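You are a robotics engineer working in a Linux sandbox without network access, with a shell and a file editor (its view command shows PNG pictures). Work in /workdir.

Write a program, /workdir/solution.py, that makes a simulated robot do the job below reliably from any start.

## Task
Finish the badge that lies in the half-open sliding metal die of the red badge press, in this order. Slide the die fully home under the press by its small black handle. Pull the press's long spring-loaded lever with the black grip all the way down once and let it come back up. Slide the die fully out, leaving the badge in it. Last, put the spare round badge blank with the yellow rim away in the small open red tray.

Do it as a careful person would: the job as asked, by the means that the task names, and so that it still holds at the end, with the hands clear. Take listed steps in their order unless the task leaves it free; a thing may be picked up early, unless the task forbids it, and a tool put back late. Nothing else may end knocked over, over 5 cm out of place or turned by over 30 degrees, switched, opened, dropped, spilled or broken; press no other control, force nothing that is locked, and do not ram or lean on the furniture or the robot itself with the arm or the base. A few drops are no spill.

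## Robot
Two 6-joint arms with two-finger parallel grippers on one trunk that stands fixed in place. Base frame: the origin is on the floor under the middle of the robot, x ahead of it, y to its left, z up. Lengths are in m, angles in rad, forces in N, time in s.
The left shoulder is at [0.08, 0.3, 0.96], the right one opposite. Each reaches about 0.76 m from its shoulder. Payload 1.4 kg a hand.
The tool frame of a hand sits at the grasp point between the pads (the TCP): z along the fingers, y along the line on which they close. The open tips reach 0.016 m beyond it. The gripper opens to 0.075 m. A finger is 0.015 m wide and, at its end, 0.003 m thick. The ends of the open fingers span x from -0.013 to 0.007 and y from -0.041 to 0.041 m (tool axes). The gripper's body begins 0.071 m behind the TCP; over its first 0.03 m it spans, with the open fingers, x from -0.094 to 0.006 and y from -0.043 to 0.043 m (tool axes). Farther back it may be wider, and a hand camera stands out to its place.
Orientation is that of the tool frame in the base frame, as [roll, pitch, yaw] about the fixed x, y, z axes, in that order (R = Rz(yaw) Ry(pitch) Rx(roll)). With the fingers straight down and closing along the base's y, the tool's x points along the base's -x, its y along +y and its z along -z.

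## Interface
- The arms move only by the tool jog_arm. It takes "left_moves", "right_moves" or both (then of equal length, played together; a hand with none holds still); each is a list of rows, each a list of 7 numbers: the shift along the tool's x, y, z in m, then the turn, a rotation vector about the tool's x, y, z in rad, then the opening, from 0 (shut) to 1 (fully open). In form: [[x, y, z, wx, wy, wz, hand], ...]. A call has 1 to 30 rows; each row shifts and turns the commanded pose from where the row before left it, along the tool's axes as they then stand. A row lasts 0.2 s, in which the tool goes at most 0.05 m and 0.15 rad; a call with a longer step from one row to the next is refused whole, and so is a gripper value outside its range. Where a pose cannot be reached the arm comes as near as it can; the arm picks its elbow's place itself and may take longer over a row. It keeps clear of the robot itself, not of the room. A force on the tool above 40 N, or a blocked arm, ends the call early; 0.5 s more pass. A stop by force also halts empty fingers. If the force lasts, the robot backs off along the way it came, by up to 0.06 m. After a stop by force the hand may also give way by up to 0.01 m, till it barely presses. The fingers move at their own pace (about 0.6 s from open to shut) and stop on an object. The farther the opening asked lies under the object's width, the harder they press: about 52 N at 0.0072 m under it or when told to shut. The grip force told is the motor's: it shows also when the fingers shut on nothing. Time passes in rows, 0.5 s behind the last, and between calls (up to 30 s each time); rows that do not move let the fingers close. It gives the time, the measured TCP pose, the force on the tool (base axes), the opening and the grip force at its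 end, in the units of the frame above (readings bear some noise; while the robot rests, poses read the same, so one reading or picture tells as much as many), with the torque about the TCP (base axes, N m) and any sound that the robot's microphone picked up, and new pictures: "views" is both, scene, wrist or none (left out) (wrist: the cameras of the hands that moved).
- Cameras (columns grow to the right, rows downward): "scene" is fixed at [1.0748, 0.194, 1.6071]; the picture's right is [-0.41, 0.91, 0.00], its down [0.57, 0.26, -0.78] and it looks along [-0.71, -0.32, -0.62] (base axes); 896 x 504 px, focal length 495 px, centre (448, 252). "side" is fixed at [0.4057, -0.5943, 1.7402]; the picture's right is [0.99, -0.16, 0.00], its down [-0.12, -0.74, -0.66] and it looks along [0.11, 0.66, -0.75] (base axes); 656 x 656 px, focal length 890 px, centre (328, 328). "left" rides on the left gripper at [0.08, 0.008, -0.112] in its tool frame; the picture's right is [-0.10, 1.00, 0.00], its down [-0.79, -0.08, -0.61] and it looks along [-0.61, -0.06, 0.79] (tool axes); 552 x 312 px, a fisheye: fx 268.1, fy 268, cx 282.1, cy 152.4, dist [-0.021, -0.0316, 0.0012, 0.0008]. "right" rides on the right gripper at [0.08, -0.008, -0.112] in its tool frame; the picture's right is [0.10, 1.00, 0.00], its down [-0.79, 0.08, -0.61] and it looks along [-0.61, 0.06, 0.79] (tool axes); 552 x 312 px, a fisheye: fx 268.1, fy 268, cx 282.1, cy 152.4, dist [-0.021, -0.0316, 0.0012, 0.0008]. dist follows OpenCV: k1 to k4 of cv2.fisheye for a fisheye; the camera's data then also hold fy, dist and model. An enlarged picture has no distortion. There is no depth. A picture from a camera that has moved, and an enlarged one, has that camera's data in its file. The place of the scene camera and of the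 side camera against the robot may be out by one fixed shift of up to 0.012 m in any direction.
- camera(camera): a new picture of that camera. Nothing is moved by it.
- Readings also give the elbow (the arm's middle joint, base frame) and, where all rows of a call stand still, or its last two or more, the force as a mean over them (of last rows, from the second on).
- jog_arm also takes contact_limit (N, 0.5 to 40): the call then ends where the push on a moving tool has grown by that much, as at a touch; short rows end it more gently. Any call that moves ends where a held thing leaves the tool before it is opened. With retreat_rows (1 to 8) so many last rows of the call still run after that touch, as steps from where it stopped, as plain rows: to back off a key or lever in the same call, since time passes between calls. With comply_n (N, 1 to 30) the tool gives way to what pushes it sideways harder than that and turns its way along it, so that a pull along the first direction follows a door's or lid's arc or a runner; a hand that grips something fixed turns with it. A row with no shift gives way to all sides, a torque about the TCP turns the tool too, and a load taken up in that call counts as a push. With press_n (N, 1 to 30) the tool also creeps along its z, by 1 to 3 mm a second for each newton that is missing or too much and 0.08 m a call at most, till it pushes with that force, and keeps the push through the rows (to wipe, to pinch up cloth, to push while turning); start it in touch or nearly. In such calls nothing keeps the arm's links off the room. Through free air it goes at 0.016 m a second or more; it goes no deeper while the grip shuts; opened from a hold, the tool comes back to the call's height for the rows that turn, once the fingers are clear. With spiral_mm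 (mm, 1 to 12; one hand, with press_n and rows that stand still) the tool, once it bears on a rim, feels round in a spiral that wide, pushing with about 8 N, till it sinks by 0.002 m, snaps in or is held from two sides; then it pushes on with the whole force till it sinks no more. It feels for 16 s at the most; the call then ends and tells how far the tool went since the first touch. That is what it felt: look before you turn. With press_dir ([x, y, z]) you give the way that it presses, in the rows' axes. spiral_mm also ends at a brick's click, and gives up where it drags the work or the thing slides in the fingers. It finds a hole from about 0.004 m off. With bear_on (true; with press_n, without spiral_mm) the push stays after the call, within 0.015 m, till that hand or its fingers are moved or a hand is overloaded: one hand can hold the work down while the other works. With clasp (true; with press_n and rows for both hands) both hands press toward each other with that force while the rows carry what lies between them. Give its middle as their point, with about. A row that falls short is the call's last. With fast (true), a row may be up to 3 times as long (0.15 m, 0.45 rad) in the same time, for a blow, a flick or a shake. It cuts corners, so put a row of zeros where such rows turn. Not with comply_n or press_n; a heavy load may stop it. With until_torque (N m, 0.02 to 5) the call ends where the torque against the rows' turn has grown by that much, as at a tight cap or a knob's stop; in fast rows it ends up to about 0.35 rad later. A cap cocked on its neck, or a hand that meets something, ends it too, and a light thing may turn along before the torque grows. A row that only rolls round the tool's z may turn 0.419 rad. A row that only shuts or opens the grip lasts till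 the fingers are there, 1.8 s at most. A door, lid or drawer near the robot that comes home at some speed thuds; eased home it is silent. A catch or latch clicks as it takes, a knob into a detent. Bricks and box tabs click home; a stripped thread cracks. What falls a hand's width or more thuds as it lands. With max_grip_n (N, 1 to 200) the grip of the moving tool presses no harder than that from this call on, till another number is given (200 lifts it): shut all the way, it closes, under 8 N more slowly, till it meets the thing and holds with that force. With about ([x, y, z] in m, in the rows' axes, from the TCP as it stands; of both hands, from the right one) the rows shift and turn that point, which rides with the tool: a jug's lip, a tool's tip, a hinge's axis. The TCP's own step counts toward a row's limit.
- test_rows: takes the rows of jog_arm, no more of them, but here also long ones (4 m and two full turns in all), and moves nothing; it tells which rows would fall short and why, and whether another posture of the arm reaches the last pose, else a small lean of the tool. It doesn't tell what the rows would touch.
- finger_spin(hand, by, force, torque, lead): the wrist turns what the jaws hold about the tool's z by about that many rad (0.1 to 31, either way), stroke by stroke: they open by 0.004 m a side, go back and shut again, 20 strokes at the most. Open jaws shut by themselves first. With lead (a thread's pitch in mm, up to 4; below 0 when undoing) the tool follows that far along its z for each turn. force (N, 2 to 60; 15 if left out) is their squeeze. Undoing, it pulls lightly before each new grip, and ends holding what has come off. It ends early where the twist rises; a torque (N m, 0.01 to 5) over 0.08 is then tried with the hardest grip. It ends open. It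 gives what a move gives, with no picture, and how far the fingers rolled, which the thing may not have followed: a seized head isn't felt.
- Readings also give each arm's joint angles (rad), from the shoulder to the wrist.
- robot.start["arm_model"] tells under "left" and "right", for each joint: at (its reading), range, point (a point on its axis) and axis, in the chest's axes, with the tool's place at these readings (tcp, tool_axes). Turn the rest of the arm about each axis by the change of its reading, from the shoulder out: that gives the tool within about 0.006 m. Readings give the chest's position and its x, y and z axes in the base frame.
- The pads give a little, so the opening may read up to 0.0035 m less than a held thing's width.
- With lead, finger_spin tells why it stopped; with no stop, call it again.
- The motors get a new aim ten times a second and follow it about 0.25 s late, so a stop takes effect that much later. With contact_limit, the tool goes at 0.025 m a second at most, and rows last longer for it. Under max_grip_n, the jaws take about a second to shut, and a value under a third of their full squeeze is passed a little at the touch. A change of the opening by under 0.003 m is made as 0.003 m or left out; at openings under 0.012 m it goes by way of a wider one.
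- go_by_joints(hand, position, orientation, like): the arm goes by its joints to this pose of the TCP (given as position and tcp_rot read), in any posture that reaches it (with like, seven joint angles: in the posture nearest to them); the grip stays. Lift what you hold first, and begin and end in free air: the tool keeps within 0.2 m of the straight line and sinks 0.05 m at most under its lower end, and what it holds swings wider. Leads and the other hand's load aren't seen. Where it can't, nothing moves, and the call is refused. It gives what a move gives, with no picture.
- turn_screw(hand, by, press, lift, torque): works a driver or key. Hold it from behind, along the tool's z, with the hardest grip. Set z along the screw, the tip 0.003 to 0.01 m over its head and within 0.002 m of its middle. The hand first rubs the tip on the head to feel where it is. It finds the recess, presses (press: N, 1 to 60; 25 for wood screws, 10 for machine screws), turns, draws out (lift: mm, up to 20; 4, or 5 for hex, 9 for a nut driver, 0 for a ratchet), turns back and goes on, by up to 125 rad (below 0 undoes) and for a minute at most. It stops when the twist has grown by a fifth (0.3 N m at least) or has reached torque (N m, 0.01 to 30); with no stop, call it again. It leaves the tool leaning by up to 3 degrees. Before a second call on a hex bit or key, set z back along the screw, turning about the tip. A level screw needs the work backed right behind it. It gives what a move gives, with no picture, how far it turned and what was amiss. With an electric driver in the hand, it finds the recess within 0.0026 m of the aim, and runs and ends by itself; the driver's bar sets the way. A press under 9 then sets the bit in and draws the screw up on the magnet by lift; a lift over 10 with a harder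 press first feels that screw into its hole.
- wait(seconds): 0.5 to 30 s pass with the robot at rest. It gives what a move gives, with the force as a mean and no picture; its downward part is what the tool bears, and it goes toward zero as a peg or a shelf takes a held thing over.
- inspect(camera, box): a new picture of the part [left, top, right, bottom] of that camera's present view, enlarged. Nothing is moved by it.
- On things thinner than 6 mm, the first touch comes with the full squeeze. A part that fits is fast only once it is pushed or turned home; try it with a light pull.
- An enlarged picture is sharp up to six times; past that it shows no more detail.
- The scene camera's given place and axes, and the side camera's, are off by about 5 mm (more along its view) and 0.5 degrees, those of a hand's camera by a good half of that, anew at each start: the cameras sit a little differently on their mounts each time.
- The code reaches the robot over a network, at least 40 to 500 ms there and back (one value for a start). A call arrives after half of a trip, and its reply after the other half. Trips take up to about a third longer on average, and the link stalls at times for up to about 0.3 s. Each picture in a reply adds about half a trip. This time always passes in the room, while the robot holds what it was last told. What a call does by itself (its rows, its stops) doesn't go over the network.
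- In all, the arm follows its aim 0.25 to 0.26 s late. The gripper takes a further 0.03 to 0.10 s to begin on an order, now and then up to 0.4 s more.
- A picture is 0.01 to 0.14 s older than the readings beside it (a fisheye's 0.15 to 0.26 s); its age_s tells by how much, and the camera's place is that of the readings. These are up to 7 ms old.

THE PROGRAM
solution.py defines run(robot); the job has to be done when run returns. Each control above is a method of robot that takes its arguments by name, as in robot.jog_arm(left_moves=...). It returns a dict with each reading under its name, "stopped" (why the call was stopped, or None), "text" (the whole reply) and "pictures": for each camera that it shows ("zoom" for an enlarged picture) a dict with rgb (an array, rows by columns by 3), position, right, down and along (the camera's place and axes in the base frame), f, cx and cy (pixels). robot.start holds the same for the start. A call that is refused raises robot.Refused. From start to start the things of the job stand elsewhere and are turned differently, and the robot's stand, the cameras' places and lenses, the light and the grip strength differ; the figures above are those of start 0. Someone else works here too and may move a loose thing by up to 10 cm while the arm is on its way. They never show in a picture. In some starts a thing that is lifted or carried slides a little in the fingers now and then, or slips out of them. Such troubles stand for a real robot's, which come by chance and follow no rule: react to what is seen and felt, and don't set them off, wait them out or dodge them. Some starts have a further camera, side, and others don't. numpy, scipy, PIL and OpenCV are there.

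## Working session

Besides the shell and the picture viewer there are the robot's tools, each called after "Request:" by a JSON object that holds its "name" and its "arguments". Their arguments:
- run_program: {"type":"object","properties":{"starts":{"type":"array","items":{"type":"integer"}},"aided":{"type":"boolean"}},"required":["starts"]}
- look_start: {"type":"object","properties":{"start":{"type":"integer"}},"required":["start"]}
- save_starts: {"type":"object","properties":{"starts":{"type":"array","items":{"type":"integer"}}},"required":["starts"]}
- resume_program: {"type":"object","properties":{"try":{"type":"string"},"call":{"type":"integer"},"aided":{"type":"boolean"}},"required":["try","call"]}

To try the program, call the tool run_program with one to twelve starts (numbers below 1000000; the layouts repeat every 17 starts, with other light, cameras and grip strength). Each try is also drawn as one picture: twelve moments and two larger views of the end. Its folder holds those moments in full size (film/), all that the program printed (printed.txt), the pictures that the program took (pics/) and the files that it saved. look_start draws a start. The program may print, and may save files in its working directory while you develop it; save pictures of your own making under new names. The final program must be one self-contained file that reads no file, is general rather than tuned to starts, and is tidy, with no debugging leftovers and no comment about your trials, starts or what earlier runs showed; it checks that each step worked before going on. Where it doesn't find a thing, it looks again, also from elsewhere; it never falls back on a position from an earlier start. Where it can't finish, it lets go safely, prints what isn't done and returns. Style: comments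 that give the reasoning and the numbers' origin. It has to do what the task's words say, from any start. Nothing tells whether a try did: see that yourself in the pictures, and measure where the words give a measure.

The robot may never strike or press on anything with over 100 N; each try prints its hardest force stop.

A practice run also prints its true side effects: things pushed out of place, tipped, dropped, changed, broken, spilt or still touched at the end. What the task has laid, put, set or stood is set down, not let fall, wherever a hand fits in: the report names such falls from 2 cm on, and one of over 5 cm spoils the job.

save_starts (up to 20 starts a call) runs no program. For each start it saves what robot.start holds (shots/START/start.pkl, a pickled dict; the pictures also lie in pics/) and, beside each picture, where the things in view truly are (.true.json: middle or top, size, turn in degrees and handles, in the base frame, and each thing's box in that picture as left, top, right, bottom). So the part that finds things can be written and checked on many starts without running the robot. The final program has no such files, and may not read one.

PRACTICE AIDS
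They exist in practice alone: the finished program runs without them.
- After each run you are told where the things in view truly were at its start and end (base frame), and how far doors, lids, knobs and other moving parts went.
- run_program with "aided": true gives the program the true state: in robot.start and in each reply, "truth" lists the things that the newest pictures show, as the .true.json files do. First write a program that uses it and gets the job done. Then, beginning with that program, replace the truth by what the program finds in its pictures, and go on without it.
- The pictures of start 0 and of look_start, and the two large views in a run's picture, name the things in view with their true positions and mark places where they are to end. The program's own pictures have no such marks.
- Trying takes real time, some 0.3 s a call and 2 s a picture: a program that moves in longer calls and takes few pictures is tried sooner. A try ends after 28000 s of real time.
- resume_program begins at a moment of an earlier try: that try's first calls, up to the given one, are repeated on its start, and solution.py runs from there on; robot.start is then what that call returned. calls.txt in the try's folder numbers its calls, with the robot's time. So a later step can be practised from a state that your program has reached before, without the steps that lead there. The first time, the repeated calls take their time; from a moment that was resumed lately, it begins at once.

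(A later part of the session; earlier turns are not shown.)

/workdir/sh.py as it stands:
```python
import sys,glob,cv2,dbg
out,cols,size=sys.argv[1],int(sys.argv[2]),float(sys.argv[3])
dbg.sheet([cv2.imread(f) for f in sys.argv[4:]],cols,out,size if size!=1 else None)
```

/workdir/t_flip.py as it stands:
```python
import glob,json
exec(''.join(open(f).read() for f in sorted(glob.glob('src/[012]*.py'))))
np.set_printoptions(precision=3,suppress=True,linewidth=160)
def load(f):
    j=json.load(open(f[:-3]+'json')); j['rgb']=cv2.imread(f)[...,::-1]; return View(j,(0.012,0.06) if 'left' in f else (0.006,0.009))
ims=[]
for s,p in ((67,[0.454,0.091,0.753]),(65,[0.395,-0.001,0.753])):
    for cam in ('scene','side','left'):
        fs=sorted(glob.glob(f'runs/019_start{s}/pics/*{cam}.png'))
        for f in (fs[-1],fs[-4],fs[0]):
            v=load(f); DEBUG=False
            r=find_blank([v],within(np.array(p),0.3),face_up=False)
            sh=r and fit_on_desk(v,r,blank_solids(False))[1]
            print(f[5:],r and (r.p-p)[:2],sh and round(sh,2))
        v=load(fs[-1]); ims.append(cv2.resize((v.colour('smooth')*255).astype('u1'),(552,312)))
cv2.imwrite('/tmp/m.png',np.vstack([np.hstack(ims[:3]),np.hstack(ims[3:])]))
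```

```bash
cd /workdir; cat src/20_models.py src/25_find.py src/30_hand.py src/35_search.py
```

```text
# ---------------------------------------------------------------- the things' shapes
# All sizes are in metres, triangulated from enlarged pictures.
# Press frame: origin on the table under the ram, x the way the die slides out, z up.

DIE_TRAVEL = 0.085                          # from home (badge under the ram) to fully out
HALF_OPEN = 0.6 * DIE_TRAVEL                # a first guess; the hand's camera measures it
KNOB_X, KNOB_TOP, KNOB_RADIUS = 0.064, 0.047, 0.0077    # the die's handle, with the die home
PIVOT = np.array([-0.020, 0.0, 0.160])      # of the lever, which turns about y
LEVER_UP = np.array([0.0905, 0.0, 0.170])   # from the pivot to the grip's middle, at rest
LEVER_TRAVEL = np.radians(57.3)             # till the ram meets the badge in the die
GRIP_RADIUS, GRIP_HALF = 0.0117, 0.040
BADGE_RADIUS, BADGE_FACE, BADGE_HEIGHT = 0.0217, 0.0157, 0.006   # the rim lies between the two radii
TRAY_HALF, TRAY_HEIGHT, TRAY_FLOOR = np.array([0.060, 0.050]), 0.030, 0.004


def lever_grip(swing=0.0):
    return PIVOT + turn([0, swing, 0]) @ LEVER_UP


def badge_solids(colour, x, top):
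    return [cylinder(colour, [x, 0, top - 0.0005], [x, 0, top], BADGE_RADIUS, 32, 0),
            cylinder("plain", [x, 0, top - 0.0004], [x, 0, top + 0.0001], BADGE_FACE, 24, 0)]


def press_solids(slide):
    grip, across = lever_grip(), np.array([0, GRIP_HALF, 0])
    solids = [box("red", [-0.080, -0.065, 0], [0.140, 0.065, 0.014], 0.004, (24, 16, 1)),       # plate
              box("red", [-0.070, -0.024, 0.01], [-0.040, 0.024, 0.164], 0.004, (3, 4, 16)),    # column
              box("red", [-0.0675, 0.025, 0.114], [0.0175, 0.033, 0.164], 0.002, (10, 1, 6)),   # cheeks
              box("red", [-0.0675, -0.033, 0.114], [0.0175, -0.025, 0.164], 0.002, (10, 1, 6)),
              cylinder(None, [0, 0, 0.053], [0, 0, 0.072], 0.024, 12, 0),                       # ram
              cylinder(None, [0, 0, 0.06], [0, 0, 0.134], 0.010, 8, 0),
              cylinder(None, PIVOT, grip, 0.011, 8, 0),
              cylinder("black", grip - across, grip + across, GRIP_RADIUS, 12, 12),
              box(None, [slide - 0.036, -0.036, 0.014], [slide + 0.036, 0.036, 0.033], 0, (1, 1, 1)),
              box(None, [slide, -0.007, 0.014], [slide + 0.060, 0.007, 0.029], 0, (1, 1, 1)),
              cylinder("black", [slide + KNOB_X, 0, 0.017], [slide + KNOB_X, 0, KNOB_TOP], KNOB_RADIUS)]
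    screws = [cylinder("plain", [x, y, 0.014], [x, y, 0.0165], 0.0045, 8, 0)
              for x in (-0.065, 0.125) for y in (-0.052, 0.052)]
    return solids + screws + badge_solids("green", slide, 0.037)


def blank_solids(face_up):
    if face_up:
        return badge_solids("yellow", 0, BADGE_HEIGHT)
    return [cylinder("smooth", [0, 0, BADGE_HEIGHT - 0.0005], [0, 0, BADGE_HEIGHT], BADGE_RADIUS, 48, 0)]


def tray_solids():
    return [box("red", [*-TRAY_HALF, 0], [*TRAY_HALF, TRAY_HEIGHT], 0.002, (14, 12, 3))]


def hand_solids(width):
    """The wedge-shaped fingers in the tool frame, and the slide behind them."""
    solids = []
    for side in (-1, 1):
        faces = [np.array([[0.006, side * (width / 2 + inner), z], [0.006, side * (width / 2 + outer), z],
                           [x, side * (width / 2 + outer), z], [x, side * (width / 2 + inner), z]])
                 for z, inner, outer, x in ((0.0165, 0.0008, 0.0036, -0.006), (-0.0107, 0.001, 0.0086, -0.028),
                                            (-0.048, 0.003, 0.0243, -0.084))]
        solids += [taper("black", *faces[:2]), taper("black", *faces[1:])]
        y = sorted([side * width / 2, side * (width / 2 + 0.028)])
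        solids.append(box(None, [-0.094, y[0], -0.075], [0.007, y[1], -0.047], 0, (2, 2, 2)))
    return solids + [box(None, [-0.094, -0.045, -0.12], [0.007, 0.045, -0.063], 0, (4, 4, 4))]


def hand_bulk(width):
    """Points on all of a hand that could knock against something: gripper, camera and wrist motors."""
    solids = hand_solids(width) + [box(None, [0.066, -0.025, -0.141], [0.100, 0.025, -0.107], 0, (2, 2, 2)),
                                   box(None, [-0.145, -0.04, -0.26], [0.0, 0.04, -0.13], 0, (6, 4, 6))]
    return np.vstack([solid.points for solid in solids])
# ---------------------------------------------------------------- finding things on the desk

DESK_Z = 0.75       # a first guess only: near a thing the hand's camera measures afresh
CELL = 0.004
LEAST_AGREEMENT = 0.55      # more than half of a thing's outline has to be there
# A grid of places on the desk that covers all that the arms reach.
DESK = np.stack(np.meshgrid(np.arange(0.1, 1.0, CELL), np.arange(-0.8, 0.8, CELL), [DESK_Z], indexing="ij"), -1)[:, :, 0]


def from_above(view, colour, height):
    """The view's colour map laid flat on the plane at that height over the desk, and what it sees of that."""
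    points = view.pose.inv()(DESK + height * UP)
    pixels = view.pixels(points)
    seen = (view.sample(view.usable, pixels) * (points[..., 2] > 0)).astype(np.float32)
    return view.sample(view.colour(colour), pixels) * seen, seen


def within(point, radius):
    """The cells of the desk that lie that near to a point, seen from above."""
    return np.linalg.norm(DESK[..., :2] - point[:2], axis=-1) < radius


def likely_places(views, layers, yaws, size, least_score, allowed=True):
    """The few allowed places in each view where a pattern of that size matches best.

    A layer is (colour, height, weight, inside(x, y)): that part of the plane
    should show that colour or, with a negative weight, should not.
    """
    half = int(size / CELL)
    kx, ky = np.meshgrid(*[np.arange(-half, half + 1) * CELL] * 2, indexing="ij")
    places = []
    for view in views:
        flat = [from_above(view, colour, height) for colour, height, _, _ in layers]
        scores = np.zeros((len(yaws), *DESK.shape[:2]), np.float32)
        for score, yaw in zip(scores, yaws):
            x, y = kx * np.cos(yaw) + ky * np.sin(yaw), ky * np.cos(yaw) - kx * np.sin(yaw)
            for planes, (_, _, weight, inside) in zip(flat, layers):
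                kernel = inside(x, y).astype(np.float32)
                coloured, seen = (cv2.filter2D(plane, -1, kernel / kernel.sum(), borderType=cv2.BORDER_CONSTANT)
                                  for plane in planes)
                # What the hand hides counts neither way, as long as a third is in sight.
                score += weight * coloured / np.maximum(seen, 0.3)
        scores *= allowed
        least = max(least_score, 0.6 * scores.max())
        for _ in range(3):
            k, i, j = np.unravel_index(np.argmax(scores), scores.shape)
            if scores[k, i, j] > least:
                places.append(flat_pose(*DESK[i, j], yaws[k]))
            scores[:, max(0, i - half // 2):i + half // 2 + 1, max(0, j - half // 2):j + half // 2 + 1] = -1
    return places


def rectangle(x0, x1, half_y, band=None):
    """A rectangle, or the band of that width round it."""
    def inside(x, y):
        out = np.maximum(np.maximum(x0 - x, x - x1), np.abs(y) - half_y)
        return out <= 0 if band is None else (out > band / 2) & (out < band * 1.5)
    return inside


def ring(inner, outer):
    return lambda x, y: (np.hypot(x, y) >= inner) & (np.hypot(x, y) <= outer)


def fit_on_desk(view, guess, solids):
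    """Slide and turn the model on the desk till it fits the view: its pose and the agreement."""
    def scene(x):
        place = flat_pose(x[0], x[1], x[3], x[2])
        return solids, [(guess @ place).inv() @ nudged(view.pose, np.r_[0, 0, 0, x[4:]], view.pose.p)]

    fit = Fit([view], scene, [0.02, 0.02, 0.15, view.doubt[0]] + [view.doubt[1]] * 3).refine([12, 8, 6, 4, 3])
    share, count = fit.agreement()
    # A short piece of outline fits almost anywhere.
    return guess @ flat_pose(fit.x[0], fit.x[1], 0, fit.x[2]), share * min(1, count / 25)


def confirmed(views, guesses, solids, least_agreement):
    """The guess at which the model's outline is there best, averaged over the views that see it; or None."""
    best, found = 0, None
    for guess in guesses:
        fits = [fit_on_desk(view, guess, solids) for view in views]
        if DEBUG: print('   cand', guess.p[:2], np.degrees(rotvec(guess.R)[2]).round(), [round(float(f[1]), 2) for f in fits])
        good = [(guess.inv() @ pose, share ** 3) for pose, share in fits if share > least_agreement]
        weights = [weight for _, weight in good]
        if sum(weights) > best:
            mean = np.average([[*pose.p, rotvec(pose.R)[2]] for pose, _ in good], 0, weights)
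            best, found = sum(weights), guess @ flat_pose(*mean)
    return found


def find_press(views):
    layers = [("red", 0.014, 1.0, rectangle(-0.080, 0.140, 0.065)),
              ("red", 0.014, -0.6, rectangle(-0.080, 0.140, 0.065, 0.015)),
              ("red", 0.140, 0.4, rectangle(-0.068, 0.018, 0.033)),
              ("green", 0.037, 0.6, rectangle(HALF_OPEN - 0.022, HALF_OPEN + 0.022, 0.022)),
              ("black", lever_grip()[2], 0.2, rectangle(0.058, 0.082, GRIP_HALF))]
    places = likely_places(views, layers, np.radians(np.arange(0, 360, 7.5)), 0.19, 0.45)
    # Less will do for the press: it is large, and its chrome blurs some of its edges.
    return confirmed(views, places, press_solids(HALF_OPEN), 0.4)


def find_tray(views, allowed, expected=()):
    x, y = TRAY_HALF
    layers = [("red", TRAY_HEIGHT / 2, 1.0, rectangle(-x, x, y)),
              ("red", TRAY_HEIGHT / 2, -0.8, rectangle(-x, x, y, 0.016))]
    places = likely_places(views, layers, np.radians(np.arange(0, 180, 7.5)), 0.115, 0.35, allowed)
    # Seen aslant, the height of the walls can make the short side look like the long one.
    places += [place @ flat_pose(0, 0, 0, np.pi / 2) for place in places]
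    return confirmed(views, [*expected, *places], tray_solids(), LEAST_AGREEMENT)


def find_blank(views, allowed, expected=(), face_up=True):
    """Face up the blank is a yellow ring; face down it is a smooth disc with an edge all round."""
    colour, weights = ("yellow", (-0.7, 1.0, -1.0)) if face_up else ("smooth", (0.7, -1.0, 0.3))
    rim = ring(BADGE_FACE, BADGE_RADIUS) if face_up else ring(BADGE_RADIUS - 0.003, BADGE_RADIUS + 0.003)
    layers = [(colour, BADGE_HEIGHT, weight, part)
              for weight, part in zip(weights, (ring(0, 0.010), rim, ring(0.028, 0.038)))]
    places = likely_places(views, layers, [0.0], 0.04, 0.15, allowed)
    # Smooth patches are common, so without the colour nearly the whole outline has to be there.
    return confirmed(views, [*expected, *places], blank_solids(face_up), LEAST_AGREEMENT if face_up else 0.85)
# ---------------------------------------------------------------- a hand

FULL_OPENING = 0.075
HAND_DOUBT = (0.012, 0.06)      # how far a hand may be from where its motors place it (m, rad)


def attitude(heading, tilt, lean=0.0):
    """Tool axes: fingers down and tilted forward along heading, leant sideways by lean."""
    return turn(UP * heading) @ turn([-lean, 0, 0]) @ turn([0, -tilt, 0]) @ np.diag([-1.0, 1.0, -1.0])


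def backed(pose, by):
    """The pose drawn back along its fingers."""
    return pose.shifted(-by * pose.R[:, 2])


def pushing(pose, lead):
    """The aim that makes the soft arm push along lead (about 0.2 N a mm) without tipping the tool.

    Under a load the arm bends as if hinged 0.4 m behind the TCP, so the aim turns about that point.
    """
    return Pose(pose.p + lead, turn(np.cross(pose.R[:, 2], lead) / 0.4) @ pose.R)


class Hand:
    """One arm. `read` is what the motors tell, `aim` what they were told, `pose` the best
    guess of the truth: the reading with the error that the hand's camera last showed."""

    def __init__(self, robot, side):
        self.robot, self.side = robot, side
        self.take(robot.start)
        self.aim, self.rest, self.opening = self.read, self.read, self.width
        self.offset, self.twist = np.zeros(3), np.eye(3)
        self.mount, self.calibrated = self.read.inv() @ View(robot.start["pictures"][side]).pose, False
        self.shoulder = np.add(robot.start["chest position"], robot.start["arm_model"][side]["point"][1])

    def take(self, reply):
        def get(name):
            return reply[f"{self.side}_{name}"]
        self.stopped, self.thud = reply["stopped"], "thud" in reply["text"]
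        if DEBUG: self.reply = reply
        self.read = Pose(get("position"), Rotation.from_euler("xyz", get("tcp_rot")).as_matrix())
        self.force, self.width = np.array(get("wrist_force")), get("gripper_width")

    @property
    def pose(self):
        return Pose(self.read.p + self.offset, self.twist @ self.read.R)

    def holds(self):
        """Told to shut, the fingers stay apart only if something is between them."""
        return self.opening == 0 and self.width > 0.003

    def as_read(self, pose):
        return Pose(pose.p - self.offset, self.twist.T @ pose.R)

    def rows(self, path):
        grip = float(np.clip(self.opening / FULL_OPENING, 0, 1))
        moves = [a.inv() @ b for a, b in zip(path, path[1:])]
        return [[*move.p.tolist(), *rotvec(move.R).tolist(), grip] for move in moves]

    def reaches(self, *poses):
        rows = self.rows([self.aim, *map(self.as_read, poses)])
        return "fall short" not in self.robot.test_rows(**{f"{self.side}_moves": rows})["text"]

    def drive(self, aims, step=0.025, rest=1):
        """Lead the aim through these poses in rows of at most `step`, then stand `rest` rows; False if stopped."""
        path, lead, lead_turn = [self.aim], self.aim.p - self.read.p, self.aim.R @ self.read.R.T
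        for goal in aims:
            start = path[-1]
            shift, w = goal.p - start.p, rotvec(start.R.T @ goal.R)
            count = max(1, int(np.ceil(max(np.linalg.norm(shift) / step, np.linalg.norm(w) / 0.1))))
            path += [Pose(start.p + shift * s, start.R @ turn(w * s)) for s in np.arange(1, count + 1) / count]
        rows = self.rows(path + [path[-1]] * rest)
        fell_short = False
        for first in range(0, len(rows), 30):
            reply = self.robot.jog_arm(**{f"{self.side}_moves": rows[first:first + 30]})
            self.take(reply)
            if DEBUG: note(self, reply)
            if self.stopped:
                self.aim = self.read
                return False
            fell_short |= "out of reach" in reply["text"]
        # Where a row falls short the motors' aim stays behind too, about as far from the tool as before.
        self.aim = Pose(self.read.p + lead, lead_turn @ self.read.R) if fell_short else path[-1]
        return True

    def go(self, *poses, step=0.025):
        return self.drive([self.as_read(pose) for pose in poses], step)

    def settle(self, goal, tolerance=0.002, tries=4):
        """Friction leaves the tool up to a centimetre off its aim, so lead the aim past the goal."""
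        for _ in range(tries):
            miss, w = goal.p - self.pose.p, rotvec(goal.R @ self.pose.R.T)
            if np.linalg.norm(miss) < tolerance and np.linalg.norm(w) < 0.025:
                break
            if not self.drive([Pose(self.aim.p + miss, turn(w) @ self.aim.R)], step=0.008):
                break

    def set_opening(self, width):
        self.opening = width
        # Four rows outlast the 0.6 s that the fingers take.
        self.drive([], rest=4)

    def go_to_rest(self):
        """Back to where the hand began. What the camera showed of its error held only where it was."""
        self.offset, self.twist, self.opening = np.zeros(3), np.eye(3), FULL_OPENING
        if np.linalg.norm(self.aim.p - self.rest.p) > 0.001:
            self.go(self.rest)

    def view(self, held=()):
        """A picture of the hand's camera, with the hand and the solids that it holds masked out."""
        view = View(self.robot.camera(camera=self.side)["pictures"][self.side], HAND_DOUBT)
        if not self.calibrated and not held:
            self.calibrate(view)
        view.pose = self.pose @ self.mount
        for solid in [*hand_solids(self.width), *held]:
            corners = view.pixels(self.mount.inv()(solid.points))
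            cv2.fillConvexPoly(view.usable, cv2.convexHull(np.clip(corners, -5e3, 5e3).astype(np.int32)), 0)
        view.usable = cv2.erode(view.usable, np.ones((6, 6)))
        return view

    def calibrate(self, view):
        """The camera sits some millimetres off its given place; the fingers' outline on a bright ground shows where."""
        solids, mount = hand_solids(self.width), self.mount
        fit = Fit([view], lambda x: (solids, [nudged(mount, x, mount.p)]), [0.007] * 3 + [0.008] * 3)
        self.calibrated = fit.refine([12, 9, 6, 4, 3, 3]).agreement()[0] > 0.7
        if DEBUG: print('  mount', self.side, fit.x, fit.agreement())
        if self.calibrated:
            self.mount = nudged(mount, fit.x, mount.p)

    def fit(self, view, frame, shape, sigma=(), doubt=HAND_DOUBT):
        """Fit shape(*further unknowns), standing at frame, by moving the hand about its TCP."""
        camera, tcp = frame.inv() @ view.pose, frame.inv()(self.pose.p)
        w = best_shift(view, shape(*np.zeros(len(sigma))), camera, 400 * doubt[1] + 2000 * doubt[0])
        start = [*np.cross(w, tcp - camera.p), *w, *np.zeros(len(sigma))]
        fit = Fit([view], lambda x: (shape(*x[6:]), [nudged(camera, x, tcp)]),
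                  [doubt[0]] * 3 + [doubt[1]] * 3 + list(sigma), start)
        return fit.refine([16, 12, 8, 5, 4, 3])

    def adopt(self, fit, frame):
        self.offset = self.offset + frame.R @ fit.x[:3]
        self.twist = turn(frame.R @ fit.x[3:6]) @ self.twist
# ---------------------------------------------------------------- searching

class Unfinished(Exception):
    """A step could not be done; the text says why."""


# Where the left hand goes to look round (the right one opposite): x, y, heading and tilt in degrees.
# All are 0.27 m over the desk and close to the shoulder, so clear of whatever stands on the desk.
LOOKOUTS = [(0.33, 0.40, -45, 25), (0.32, 0.36, -50, 0), (0.25, 0.55, 20, 10), (0.34, 0.33, -5, 25)]


def fixed_views(robot):
    names = [name for name in ("scene", "side") if name in robot.start["pictures"]]
    return [View(robot.camera(camera=name)["pictures"][name]) for name in names]


def search(robot, free_hands, find, what):
    """Ask the fixed cameras; failing that, move the free hands about, which also uncovers what they hid."""
    found = find(fixed_views(robot))
    for x, y, heading, tilt in LOOKOUTS if found is None else []:
        for hand in free_hands:
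            sign = np.sign(hand.shoulder[1])
            hand.go(Pose([x, sign * y, DESK_Z + 0.27], attitude(np.radians(sign * heading), np.radians(tilt))))
        found = find(fixed_views(robot)) or find([hand.view() for hand in free_hands])
        if found:
            break
    for hand in free_hands:
        hand.go_to_rest()
    if found is None:
        raise Unfinished(f"no camera shows {what}")
    if DEBUG: print('found', what, found.p, np.degrees(rotvec(found.R)[2]))
    return found
```

```bash
cd /workdir; cat src/40_press.py src/60_run.py
```

```text
# ---------------------------------------------------------------- the work at the press
# Poses are in the press frame, for a hand that comes from its +y side.

# Tilted and leant like this, the gripper's wedge stays clear of the ram and the cheeks with the die home.
KNOB_AXES = attitude(np.radians(240), np.radians(40), np.radians(20))
DIE_VIEW = Pose([0.18, 0.06, 0.11], KNOB_AXES)
OVERVIEW = Pose([0.16, 0.14, 0.20], attitude(np.radians(240), np.radians(40)))
WAY_IN = OVERVIEW.shifted([0.06, 0.08, 0.0])
LEVER_SEAT = np.array([-0.010, 0.0, 0.0])   # where the grip's axis crosses the pads (tool frame)


def knob_pose(slide):
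    return Pose([KNOB_X + slide, 0, KNOB_TOP - 0.002], KNOB_AXES)


def lever_pose(swing):
    """The fingers lie along the grip, above and below it, and the wrist rolls with the lever."""
    x, z = unit(PIVOT - lever_grip(swing)), np.array([0.0, -1.0, 0.0])
    axes = np.column_stack([x, np.cross(z, x), z])
    return Pose(lever_grip(swing) - axes @ LEVER_SEAT, axes)


class Press:
    """The hand with the nearer shoulder works the press, from that shoulder's side."""

    def __init__(self, robot, hands):
        self.frame, self.slide = search(robot, hands, find_press, "the press"), HALF_OPEN
        self.hand = min(hands, key=lambda hand: np.linalg.norm(hand.shoulder - self.frame.p))
        self.mirror = np.diag([1, np.copysign(1, self.frame.inv()(self.hand.shoulder)[1]), 1])

    def at(self, pose):
        return self.frame @ Pose(self.mirror @ pose.p, self.mirror @ pose.R @ self.mirror)

    def go(self, *poses, step=0.025):
        return self.hand.go(*map(self.at, poses), step=step)

    def approach(self):
        self.go(WAY_IN)
        self.look_from(OVERVIEW)

    def withdraw(self):
        if self.hand.holds():
            self.hand.set_opening(self.hand.width + 0.012)
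            self.hand.go(backed(self.hand.pose, 0.08))
        self.go(WAY_IN)
        self.hand.go_to_rest()

    def look(self, slides=None):
        """Measure the hand and the die against the press's body; False if that can't be made out."""
        view = self.hand.view()
        for slide in slides or [self.slide]:
            fit = self.hand.fit(view, self.frame, lambda more: press_solids(slide + more), [0.008])
            share, count = fit.agreement()
            if DEBUG: save(fit, 'press'); print('  look', round(slide + fit.x[6], 4), fit.x[:6], round(share, 2), count, fit.spread[6:])
            if share > 0.5 and count > 80 and fit.spread[6] < 0.002:
                self.hand.adopt(fit, self.frame)
                self.slide = slide + fit.x[6]
                return True
        return False

    def look_from(self, pose):
        """Look from there, or from a little beside it, with no trust in where the die was."""
        for beside in ([0, 0, 0], [0.03, 0.02, 0.02], [-0.01, 0.05, 0.04]):
            self.go(pose.shifted(beside))
            if self.look([self.slide, *np.linspace(0, DIE_TRAVEL, 5)]):
                return
        raise Unfinished("the hand's camera does not make out the press")

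    def slide_die(self, end):
        """Take the die to that end of its run, and see with the fingers off that it stays there."""
        hand = self.hand
        for _ in range(3):
            hand.opening = 0.042
            self.look_from(DIE_VIEW)
            self.go(backed(knob_pose(self.slide), 0.04))
            self.look()
            hand.settle(self.at(backed(knob_pose(self.slide), 0.03)), 0.003)
            hand.settle(self.at(knob_pose(self.slide)), 0.003)
            if DEBUG: show(hand, self.frame, 'at knob')
            hand.set_opening(0)
            if DEBUG: show(hand, self.frame, 'gripped')
            if self.holds_knob():
                self.push_die(end)
            # Opened only a little, since the tray may stand right in front of the die.
            hand.set_opening(0.030)
            hand.go(backed(hand.pose, 0.045), step=0.012)
            if DEBUG: show(hand, self.frame, 'off')
            self.look_from(DIE_VIEW)
            if abs(self.slide - end) < 0.003:
                return
        raise Unfinished(f"the die stays {1000 * abs(self.slide - end):.0f} mm short of its stop")

    def holds_knob(self):
        # The knob is 15 mm thick; held askew at the fingertips it reads up to 5 mm more.
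        return 0.012 < self.hand.width < 0.024

    def push_die(self, end):
        """Lead the aim past the stop till more lead moves the die no farther, then let the push off."""
        hand, way = self.hand, np.array([np.copysign(1, end - DIE_TRAVEL / 2), 0, 0])
        for lead in np.arange(0.014, 0.12, 0.012):
            before = hand.pose.p
            moved = self.go(pushing(knob_pose(end), lead * way), step=0.008)
            if DEBUG: show(hand, self.frame, 'push')
            gain = (hand.pose.p - before) @ self.frame.R @ way
            self.slide = np.clip(self.frame.inv()(hand.pose.p)[0] - KNOB_X, 0, DIE_TRAVEL)
            if not moved or not self.holds_knob() or np.linalg.norm(hand.force) > 32:
                break
            if gain < 0.003 and abs(self.slide - end) < (0.002 if self.look() else 0.006):
                break
        # A wound-up arm would jump as the fingers open.
        self.go(pushing(knob_pose(self.slide), 0.002 * way), step=0.008)

    def swing_read(self):
        """The lever's angle by the hand that holds it."""
        arm = self.frame.inv()(self.hand.pose(LEVER_SEAT)) - PIVOT
        return np.arctan2(arm[0], arm[2]) - np.arctan2(LEVER_UP[0], LEVER_UP[2])

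    def holds_lever(self):
        return abs(self.hand.width - 2 * GRIP_RADIUS) < 0.005

    def pull_lever(self):
        """One stroke, down to the stop and back. Only a stroke that fell short is tried again."""
        hand, down = self.hand, False
        for _ in range(3):
            hand.opening = FULL_OPENING
            self.look_from(OVERVIEW)
            self.go(backed(lever_pose(0), 0.12), backed(lever_pose(0), 0.08))
            # The hand's error changes with the posture, and from here the camera sees the grip alone.
            fit = hand.fit(hand.view(), self.frame, lambda: press_solids(self.slide), doubt=(0.01, 0.015))
            if DEBUG: save(fit, 'grip'); print('  grip', fit.x, fit.agreement())
            if fit.agreement()[0] > 0.75 and fit.agreement()[1] > 15:
                hand.adopt(fit, self.frame)
            hand.settle(self.at(backed(lever_pose(0), 0.07)), 0.004)
            hand.settle(self.at(lever_pose(0)), 0.004)
            hand.set_opening(0)
            if DEBUG: show(hand, self.frame, 'gripped')
            if self.holds_lever():
                down = self.stroke()
            hand.set_opening(FULL_OPENING)
            self.go(backed(lever_pose(0), 0.12))
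            self.look_from(OVERVIEW)
            if down:
                return
        raise Unfinished("the lever did not go all the way down")

    def stroke(self):
        """Follow the lever's arc with as much lead as its spring asks for; True if the stop was reached."""
        def led(swing, lead):
            return pushing(lever_pose(swing), lead * turn([0, swing, 0]) @ unit(np.cross([0, 1, 0], LEVER_UP)))

        top, lead, stalls, seated = min(self.swing_read(), 0.03), 0.0, 0, False
        goals = [*np.linspace(0, LEVER_TRAVEL, 7)[1:], *[LEVER_TRAVEL] * 8]
        for goal in goals:
            before = self.swing_read() - top
            moved = self.go(led(goal, lead), step=0.008)
            swing = self.swing_read() - top
            if DEBUG: show(self.hand, self.frame, 'pull')
            if DEBUG: print('     swing', round(np.degrees(swing), 1), 'lead', round(lead, 3), np.array(self.hand.reply[self.hand.side + '_ft_torque']) @ self.frame.R, self.hand.reply[self.hand.side + '_joint angles'])
            # The reading is good to 2 degrees, so the stop shows by the lever standing still under more pull.
            stalls = stalls + 1 if swing > LEVER_TRAVEL - np.radians(4) and swing - before < np.radians(0.7) else 0
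            # The ram also thuds as it seats on the badge.
            seated |= self.hand.thud and goal == LEVER_TRAVEL and self.holds_lever()
            if stalls == 2 or not moved or not self.holds_lever() or np.linalg.norm(self.hand.force) > 32:
                break
            behind = (goal - swing) * np.linalg.norm(LEVER_UP)
            lead = min(lead + (np.clip(behind, 0, 0.02) if goal < LEVER_TRAVEL else 0.015), 0.13)
        down = seated or self.holds_lever() and swing > LEVER_TRAVEL - np.radians(4) and (stalls > 0 or not moved)
        if self.hand.holds():
            # Going back with the lever keeps the spring from flinging it against its upper stop.
            self.go(*[lever_pose(back) for back in np.linspace(min(swing, LEVER_TRAVEL), 0, 7)], step=0.012)
        else:
            self.hand.go(backed(self.hand.pose, 0.12))
        return down
# ---------------------------------------------------------------- the job

def run(robot):
    hands = [Hand(robot, side) for side in ("left", "right")]
    to_do = ["slide the die home", "pull the lever", "slide the die out", "put the blank in the tray"]
    at_work = None
    try:
        at_work = press = Press(robot, hands)
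        press.approach()
        for step in (lambda: press.slide_die(0.0), press.pull_lever, lambda: press.slide_die(DIE_TRAVEL)):
            step()
            print("Done:", to_do.pop(0))
        press.withdraw()
        at_work = Blank(robot, hands, press)
        at_work.put_away()
        print("Done:", to_do.pop(0))
    except (Unfinished, robot.Refused) as trouble:
        print(f"Not done: {'; '.join(to_do)} ({trouble})")
        if at_work:
            at_work.withdraw()
```

```bash
cd /workdir; cat src/50_blank.py; cat dev.py; ls runs/020_start67 runs/020_start67/pics runs/020_start73/pics
```

```text
# ---------------------------------------------------------------- putting the blank away

FINGERTIPS = np.array([[0.006, 0.0, 0.0165], [-0.006, 0.0, 0.0165]])    # the two edges of the fingers' ends
PINCH = np.array([0.001, 0.0, 0.0135])      # the middle of the part of the pads that a flat thing touches
PINCH_OPENING = 0.064                       # 10 mm of room on either side of the blank
CARRY_HEIGHT = TRAY_HEIGHT + 0.016          # over the tray's wall by more than the arm sags
REACH = 0.72                                # from a shoulder along the desk, with the tool tilted far
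LEAST_ROOM = 0.003                          # about what the hand's camera errs by, close up
MOVED = 0.04                                # more than the fixed cameras err by


def pinch_pose(point, axes):
    """The fingertips rest on the plane of the point, with the point between the pads."""
    return Pose([*(point - axes @ PINCH)[:2], point[2] - (FINGERTIPS @ axes[2]).min()], axes)


def least_tilt(out):
    """Straight down an arm reaches 0.47 m along the desk; farther out the tool has to point forward."""
    return np.radians(np.interp(out, [0.43, 0.55, 0.61, 0.69], [10, 25, 35, 50]))


def apart(a, b):
    """The distance of two points, seen from above."""
    return np.linalg.norm((a - b)[:2])


def leaning_places(tray):
    """A blank that slips out over a wall may end leaning on it from outside, at some 50 degrees."""
    lean = np.radians(50)
    out, up = TRAY_HEIGHT / np.tan(lean) - BADGE_RADIUS * np.cos(lean), BADGE_RADIUS * np.sin(lean)
    return [tray @ flat_pose(0, 0, 0, wall * np.pi / 2) @ Pose([half + out, along, up], turn([0, lean, 0]))
            for wall, half in enumerate(np.tile(TRAY_HALF, 2)) for along in np.linspace(-0.04, 0.04, 5)]


class Blank:
    """Takes the blank by its rim and sets it down on the tray's floor."""

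    def __init__(self, robot, hands, press):
        self.robot, self.hands, self.press = robot, hands, press
        in_reach = np.any([within(hand.shoulder, REACH) for hand in hands], axis=0)
        # The press's plate, with 2 cm round it, is as red as the tray and has a badge on it too.
        on_press = rectangle(-0.10, 0.16, 0.085)(*np.moveaxis(press.frame.inv()(DESK), -1, 0)[:2])
        self.allowed = in_reach & ~on_press
        self.bulk, self.press_solids = hand_bulk(PINCH_OPENING), press_solids(press.slide)
        self.hand = self.blank = self.tray = self.taken_at = None
        self.face_up = True

    def put_away(self):
        """Every round starts from fresh pictures, so a blank that was moved or slipped out is fetched anew."""
        for _ in range(6):
            self.tray = self.search_tray(self.hands)
            self.blank = search(self.robot, self.hands, self.find_anew, "the blank")
            over_tray = self.choose_hand()
            put = self.in_tray(self.blank) or (self.pick() and self.place())
            done = put and self.seen_in_tray(over_tray)
            self.withdraw()
            if done:
                return
        raise Unfinished("the blank could not be picked up, or is not seen to lie in the tray")

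    def search_tray(self, free_hands):
        return search(self.robot, free_hands, lambda views: find_tray(views, self.allowed), "the tray")

    def find_anew(self, views):
        """A blank that has slipped out may also lean on the tray, or lie face down near the way it was carried."""
        found = find_blank(views, self.allowed, leaning_places(self.tray) if self.taken_at else [])
        self.face_up = found is not None
        if found is None and self.taken_at:
            near = within(self.taken_at.p, 0.15) | within(self.tray.p, 0.2)
            found = find_blank(views, self.allowed & near, face_up=False)
        return found

    def in_tray(self, blank):
        """Inside the walls a blank's middle is a radius from them, outside as much the other way."""
        return bool(np.all(np.abs(self.tray.inv()(blank.p)[:2]) < TRAY_HALF - BADGE_RADIUS / 2))

    def choose_hand(self):
        """Take the nearer hand that gets to both things, and tell its attitude over the tray."""
        def effort(hand):
            # The hand that worked the press would have to reach across its front.
            farthest = max(apart(hand.shoulder, thing.p) for thing in (self.blank, self.tray))
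            return farthest + 0.08 * (hand is self.press.hand)

        for self.hand in sorted(self.hands, key=effort):
            over_tray = self.choose_axes(self.tray, 0.0)
            if over_tray is not None and self.choose_axes(self.blank, 0.0) is not None:
                return over_tray
        raise Unfinished("neither hand gets to both the blank and the tray without knocking against the press")

    def room(self, pose, frame, solids):
        """How near the hand comes to these solids on its way in along the fingers."""
        points = frame.inv()(np.vstack([backed(pose, by)(self.bulk) for by in (0, 0.04, 0.10)]))
        return min(solid.distance(points) for solid in solids)

    def tray_room(self, thing, axes):
        return np.inf if thing is self.tray else self.room(pinch_pose(thing.p, axes), self.tray, tray_solids())

    def choose_axes(self, thing, wanted_tilt):
        """Of the attitudes in which the arm reaches the thing, the plainest that keeps 3 cm of room; or None."""
        out = (thing.p - self.hand.shoulder)[:2]
        least = least_tilt(np.linalg.norm(out))
        options = []
        for swerve in np.radians(np.arange(-90, 91, 15)):
            for tilt in np.radians([-20, -10, 0, 10, 20, 25, 30, 35, 40, 45, 50]):
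                axes = attitude(np.arctan2(out[1], out[0]) + swerve, tilt)
                pose = pinch_pose(thing.p, axes)
                room = self.room(pose, self.press.frame, self.press_solids)
                # The press must not be touched; the light tray would only give way a little.
                if room > LEAST_ROOM:
                    cost = 0.5 * abs(swerve) + abs(tilt - max(wanted_tilt, least)) + 3 * max(0, least - tilt)
                    cost += 60 * max(0, 0.03 - min(room, self.tray_room(thing, axes)))
                    # The fingers have to close in the blank's own plane, also where it leans.
                    options.append((cost + 10 * abs(axes[:, 1] @ thing.R[:, 2]), pose))
        for cost, pose in sorted(options, key=lambda option: option[0]):
            # The camera's corrections and the push on the desk take the aim up to 15 mm farther or nearer.
            beside = [pose.shifted([*by * unit(out), -0.012]) for by in (0.015, -0.015)]
            if self.hand.reaches(backed(pose, 0.12), backed(pose, 0.05), pose, *beside):
                if DEBUG: print('  axes', self.hand.side, 'cost', round(cost, 2), 'room', round(self.tray_room(thing, pose.R), 3), 'tilt', np.degrees(np.arccos(-pose.R[2, 2])).round(), 'heading', np.degrees(np.arctan2(-pose.R[1, 0], -pose.R[0, 0])).round())
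                return pose.R
        return None

    def view(self):
        # A held blank, with 4 mm to spare, lies about level round the pinch.
        up = 0.007 * self.hand.pose.R[2]
        held = [cylinder(None, PINCH - up, PINCH + up, BADGE_RADIUS + 0.004)] if self.hand.holds() else []
        return self.hand.view(held)

    def sight(self, view, find, solids, near):
        """Find a thing in the hand's own picture and measure the hand against it; None if it isn't there."""
        if DEBUG: keep(view, near, self)
        found = find([view], self.allowed & within(near.p, 0.2), [near])
        if found is None:
            return None
        fit = self.hand.fit(view, found, lambda: solids, doubt=(0.01, 0.09))
        if DEBUG: save(fit, 'thing'); print('  sight', found.p, np.degrees(rotvec(found.R)).round(), fit.x, np.round(fit.agreement(), 2))
        if fit.agreement()[0] < LEAST_AGREEMENT:
            return None
        self.hand.adopt(fit, found)
        view.pose = self.hand.pose @ self.hand.mount
        return found

    def pick(self):
        """Come down on the blank in stages, looking at each, since it or the tray may be moved meanwhile."""
        hand = self.hand
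        hand.opening = PINCH_OPENING
        find, solids = partial(find_blank, face_up=self.face_up), blank_solids(self.face_up)
        # Taken at the tilt that the tray asks for, the blank comes down level there.
        tilt = min(least_tilt(apart(hand.shoulder, self.tray.p)), np.radians(35))
        for _ in range(4):
            planned, axes = self.blank, self.choose_axes(self.blank, tilt)
            if axes is None:
                return False
            least_room = min(LEAST_ROOM, self.tray_room(planned, axes) - 2 * LEAST_ROOM)
            for back in (0.12, 0.055, 0.025):
                hand.go(backed(pinch_pose(self.blank.p, axes), back))
                if DEBUG: show(hand, Pose(self.blank.p), 'above')
                view = self.view()
                seen = self.sight(view, find, solids, self.blank)
                if seen is None:
                    return False
                self.blank, tray = seen, find_tray([view], self.allowed & within(seen.p, 0.18))
                # From lower down the tray shows too aslant to be placed well, so only a clear move counts there.
                if tray and (back > 0.1 or apart(tray.p, self.tray.p) > MOVED):
                    self.tray = tray
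                if DEBUG: print('  tray now', self.tray.p, 'room', self.tray_room(seen, axes))
                if apart(seen.p, planned.p) > MOVED or self.tray_room(seen, axes) < least_room:
                    break
            else:
                return self.pinch(pinch_pose(self.blank.p, axes))
            hand.go(backed(pinch_pose(planned.p, axes), 0.12))
        return False

    def pinch(self, pose):
        hand, self.taken_at = self.hand, pose
        hand.settle(pose.shifted(0.012 * UP))
        if DEBUG: show(hand, Pose(pose.p), 'low')
        # The rim is only 6 mm high, so the fingertips go down till they lean lightly on the desk.
        hand.drive([pushing(hand.aim, (pose.p[2] - hand.pose.p[2] - 0.002) * UP)], step=0.006, rest=2)
        for _ in range(3):
            before = hand.pose.p[2]
            hand.drive([pushing(hand.aim, -0.004 * UP)], rest=2)
            if before - hand.pose.p[2] < 0.001:
                break
        if DEBUG: show(hand, Pose(pose.p), 'touch')
        hand.set_opening(0)
        if DEBUG: show(hand, Pose(pose.p), 'closed')
        # The pads give, so across the middle the opening reads up to 3.5 mm under the blank's 44 mm.
        if not 0.038 < hand.width < 0.047:
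            hand.set_opening(PINCH_OPENING)
            return False
        hand.go(pose.shifted(CARRY_HEIGHT * UP), step=0.012)
        if DEBUG: show(hand, Pose(pose.p), 'lifted')
        return hand.holds()

    def place(self):
        """Carry the blank low, so that a slip does no harm, and stop to look only over the tray's middle."""
        hand = self.hand
        tilt = np.arccos(-hand.pose.R[2, 2])
        for _ in range(5):
            planned, axes = self.tray, self.choose_axes(self.tray, tilt)
            if axes is None:
                return False
            hand.go(pinch_pose(planned.p + CARRY_HEIGHT * UP, axes))
            if DEBUG: show(hand, Pose(self.tray.p), 'carry')
            if not hand.holds():
                return False
            seen = self.sight(self.view(), find_tray, tray_solids(), planned)
            self.tray = seen or self.search_tray([other for other in self.hands if other is not hand])
            # The open fingers have about a centimetre to spare in the tray; from farther off, look again.
            if seen and apart(seen.p, hand.pose(PINCH)) < 0.015:
                floor = pinch_pose(seen.p + TRAY_FLOOR * UP, axes)
                if not self.lower(floor):
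                    return False
                self.let_go(floor)
                return True
        return False

    def lower(self, pose):
        """True if the hand got down to within a centimetre."""
        self.hand.settle(pose.shifted(0.038 * UP), 0.004)
        # No push here: the tray is light and would be dragged along.
        self.hand.settle(pose.shifted(0.001 * UP), 0.003, tries=2)
        if DEBUG: show(self.hand, Pose(pose.p), 'down')
        return self.hand.pose.p[2] - pose.p[2] < 0.01

    def let_go(self, pose):
        # 6 mm a side frees the blank and keeps the fingers off the tray's walls.
        self.hand.set_opening(2 * BADGE_RADIUS + 0.012)
        self.hand.go(pose.shifted(0.05 * UP), step=0.012)

    def seen_in_tray(self, axes):
        """From 0.11 m up and a little back, the camera sees over the tray's near wall."""
        self.hand.go(backed(pinch_pose(self.tray.p + 0.06 * UP, axes), 0.06))
        view, near = self.view(), self.allowed & within(self.tray.p, 0.15)
        tray, blank = find_tray([view], near, [self.tray]), find_blank([view], near, face_up=self.face_up)
        if tray is None or blank is None:
            return False
        self.tray = tray
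        if DEBUG: print('  in tray', tray.inv()(blank.p))
        return self.in_tray(blank)

    def withdraw(self):
        """A blank that is still held goes back where it lay. Then straight up, and back to rest."""
        hand = self.hand
        if hand is None:
            return
        if hand.holds():
            hand.go(pinch_pose(np.r_[hand.pose(PINCH)[:2], DESK_Z + CARRY_HEIGHT], hand.pose.R),
                    self.taken_at.shifted(CARRY_HEIGHT * UP))
            self.lower(self.taken_at)
            self.let_go(self.taken_at)
        hand.go(hand.pose.shifted(max(0, DESK_Z + 0.13 - hand.pose.p[2]) * UP))
        hand.go_to_rest()

# ---- development helpers
import pickle
np.set_printoptions(precision=4,suppress=True,linewidth=170)
def draw(fit,k=0,scale=1,x=None):
    v=fit.views[k]; im=np.clip(v.rgb[...,::-1]*(0.6+0.4*(v.usable>0))[...,None],0,255).astype('u1').copy()
    im=cv2.resize(im,None,fx=scale,fy=scale,interpolation=cv2.INTER_CUBIC)
    idx,uv,n,col,off,clear=fit.edges(fit.x if x is None else x,3)[k]
    for p,o,c in zip(uv,off,clear):
        ok=abs(o)<1.5 and c>0.25
        cv2.circle(im,tuple(((p+0.5)*scale*16-8).astype(int)),14,(0,255,0) if ok else (255,0,255),-1,cv2.LINE_AA,4)
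    return im
N=[0]
def save(fit,tag):
    N[0]+=1; cv2.imwrite(f'fit_{N[0]:02d}_{tag}.png',draw(fit))
def true_press(robot):
    T=robot.start['truth']
    lv=[t for t in T if t['name']=='badge press lever'][0]
    u=np.array([-1,1,0])/2**.5
    O=np.array(lv['pivot'])+0.02*u
    return flat_pose(O[0],O[1],0.75,np.radians(135))
def now(reply):
    return {t['name'].split()[-1]:t['now'] for t in reply.get('truth') or [] if t['name'] in('badge die','badge press lever')}
def show(h,F,tag=''):
    print(f'{tag:10s} t',h.reply['t'],'tcp',np.round(F.inv()(h.pose.p)*1000,1),'lag',np.round((h.read.p-h.aim.p)@F.R*1000,1),np.round(np.degrees(rotvec(h.read.R@h.aim.R.T))@F.R,1),'F',np.round(h.force@F.R,1),'w',h.width,h.stopped or '')

import builtins
def print(*a):
    with open('log.txt','a') as f: f.write(' '.join(map(str,a)).replace('np.float64','')+'\n')
    if str(a[0]).startswith(('Done','Not')): builtins.print(*a)
def keep(view,near,job):
    N[0]+=1
    pickle.dump(dict(rgb=view.rgb.astype('u1'),usable=view.usable,p=view.pose.p,R=view.pose.R,f=view.f,centre=view.centre,dist=view.dist,near=(near.p,near.R),press=(job.press.frame.p,job.press.frame.R),tcp=(job.hand.pose.p,job.hand.pose.R)),open(f'view_{N[0]:02d}.pkl','wb'))

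LAST = {}
def note(hand, reply):
    for line in reply['text'].splitlines():
        if any(w in line for w in ('out of reach', 'sound', 'heard', 'thud', 'click', 'stopped', 'left the')):
            print('  !!', reply['t'], line[:200])
    if reply['stopped']: print('  !! stopped', reply['stopped'])
_View_init = View.__init__
def watch(robot):
    camera = robot.camera
    def logged(**k):
        r = camera(**k)
        for t in r.get('truth') or []:
            if t['name'] == 'badge tin' or t['name'] == 'badge blank' and t.get('yaw') != -45:
                c = np.array(t['centre'])
                if t['name'] not in LAST or np.linalg.norm(c - LAST[t['name']]) > 0.006:
                    print('  ## truth', t['name'], c, t.get('yaw'))
                    LAST[t['name']] = c
        return r
    robot.camera = logged
_run = run
def run(robot):
    watch(robot)
    _run(robot)
runs/020_start67:
calls.txt
film
film.png
fit_02_thing.png
fit_04_thing.png
fit_06_thing.png
log.txt
pics
printed.txt
solution.py
view_01.pkl
view_03.pkl
view_05.pkl
view_07.pkl
view_08.pkl
view_09.pkl
view_10.pkl
view_11.pkl

runs/020_start67/pics:
000_left.json
000_left.png
000_right.json
000_right.png
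000_scene.json
000_scene.png
000_side.json
000_side.png
001_scene.json
001_scene.png
002_side.json
002_side.png
003_scene.json
003_scene.png
004_side.json
004_side.png
005_scene.json
005_scene.png
006_side.json
006_side.png
011_left.json
011_left.png
014_left.json
014_left.png
016_left.json
016_left.png
038_scene.json
038_scene.png
039_side.json
039_side.png
040_scene.json
040_scene.png
041_side.json
041_side.png
047_left.json
047_left.png
051_scene.json
051_scene.png
052_side.json
052_side.png
053_scene.json
053_scene.png
054_side.json
054_side.png
060_left.json
060_left.png
064_scene.json
064_scene.png
065_side.json
065_side.png
066_scene.json
066_scene.png
067_side.json
067_side.png
073_left.json
073_left.png
077_scene.json
077_scene.png
078_side.json
078_side.png
079_scene.json
079_scene.png
080_side.json
080_side.png
086_left.json
086_left.png
090_scene.json
090_scene.png
091_side.json
091_side.png
092_scene.json
092_scene.png
093_side.json
093_side.png
099_left.json
099_left.png

runs/020_start73/pics:
000_left.json
000_left.png
000_right.json
000_right.png
000_scene.json
000_scene.png
000_side.json
000_side.png
001_scene.json
001_scene.png
002_side.json
002_side.png
003_scene.json
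003_scene.png
004_side.json
004_side.png
005_scene.json
005_scene.png
006_side.json
006_side.png
011_left.json
011_left.png
014_left.json
014_left.png
016_left.json
016_left.png
035_scene.json
035_scene.png
036_side.json
036_side.png
037_scene.json
037_scene.png
038_side.json
038_side.png
043_left.json
043_left.png
046_left.json
046_left.png
048_left.json
048_left.png
053_left.json
053_left.png
055_left.json
055_left.png
057_left.json
057_left.png
072_scene.json
072_scene.png
073_side.json
073_side.png
074_scene.json
074_scene.png
075_side.json
075_side.png
079_scene.json
079_scene.png
080_side.json
080_side.png
081_left.json
081_left.png
082_right.json
082_right.png
090_left.json
090_left.png
094_scene.json
094_scene.png
095_side.json
095_side.png
096_scene.json
096_scene.png
097_side.json
097_side.png
101_scene.json
101_scene.png
102_side.json
102_side.png
103_left.json
103_left.png
104_right.json
104_right.png
112_left.json
112_left.png
116_scene.json
116_scene.png
117_side.json
117_side.png
118_scene.json
118_scene.png
119_side.json
119_side.png
122_scene.json
122_scene.png
123_side.json
123_side.png
124_left.json
124_left.png
125_right.json
125_right.png
133_left.json
133_left.png
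137_scene.json
137_scene.png
138_side.json
138_side.png
139_scene.json
139_scene.png
140_side.json
140_side.png
143_scene.json
143_scene.png
144_side.json
144_side.png
145_left.json
145_left.png
146_right.json
146_right.png
154_left.json
154_left.png
```

```bash
cd /workdir; python3 sh.py /tmp/a.png 2 1.5 runs/020_start67/pics/047_left.png runs/020_start67/pics/073_left.png runs/020_start73/pics/090_left.png runs/020_start73/pics/112_left.png; grep -n -A8 'above      t 45.4' runs/020_start67/log.txt | cut -c1-200; grep -n -A10 'above      t 94.3' runs/020_start73/log.txt | cut -c1-200; cat t_flip3.py
```

```text
92:above      t 45.4 tcp [ 20.2  86.  108.9] lag [0.1 3.4 0.5] [ 0.3 -0.3  0.2] F [-8.8  0.1 -0.2] w 0.0639 
93-   cand [0.4581 0.0932] -0.0 [0.66]
94-   cand [ 0.336 -0.032] 0.0 [0.45]
95-   cand [0.612 0.128] 0.0 [0.33]
96-   cand [0.588 0.152] 0.0 [0.21]
97-   cand [0.452 0.   ] 75.0 [0.82, 0.93]
98-   cand [ 0.444 -0.004] 75.0 [0.82, 0.95]
99-   cand [ 0.628 -0.28 ] 45.0 [0.45, 0.47]
100-   cand [0.452 0.   ] 165.0 [0.44, 0.44]
235:above      t 94.3 tcp [ -2.6 -47.3 133.6] lag [ 6.7 -3.5  3.3] [-0.8 -1.6 -0.1] F [-6.5  2.6 -2.9] w 0.0638 
236-   cand [0.5264 0.2056] 68.0 [0.03]
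237-   cand [0.524 0.14 ] 0.0 [0.04]
238-   cand [0.552 0.132] 75.0 [0.94, 0.68]
239-   cand [0.572 0.12 ] 68.0 [0.94, 0.69]
240-   cand [ 0.744 -0.396] 112.0 [0.0, 0.41]
241-   cand [0.552 0.132] 165.0 [0.41, 0.35]
242-   cand [0.572 0.12 ] 157.0 [0.34, 0.35]
243-   cand [ 0.744 -0.396] -158.0 [0.0, 0.25]
244-found the tray [0.5567 0.1265 0.75  ] 73.11020307316586
245-   cand [0.6156 0.183 ] 68.0 [0.0, 0.0]
exec(open('t_flip.py').read().split('ims=[]')[0])
import pickle,summ
DEBUG=False
for s in range(51):
    st=pickle.load(open(f'shots/{s}/start.pkl','rb'));T=summ.truth(s)
    tin=[t for t in T if t['name']=='badge tin'][0]['centre']; bl=[t for t in T if t['name']=='badge blank' and t['yaw']!=-45][0]['centre']
    ram=[t for t in T if t['name']=='press ram'][0]['centre'];F=flat_pose(*ram[:2],.75,np.radians(135))
    A=~rectangle(-0.10,0.16,0.085)(*np.moveaxis(F.inv()(DESK),-1,0)[:2])&(within(np.array(tin),0.16)|within(np.array(bl),0.12))&~within(np.array(bl),0.03)
    r=find_blank([View(st['pictures'][c]) for c in('scene','side')],A,face_up=False)
    if r: print(s,r.p,[(t['name'],round(np.linalg.norm(r.p[:2]-t['centre'][:2]),3)) for t in T if np.linalg.norm(r.p[:2]-t['centre'][:2])<0.07])
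```

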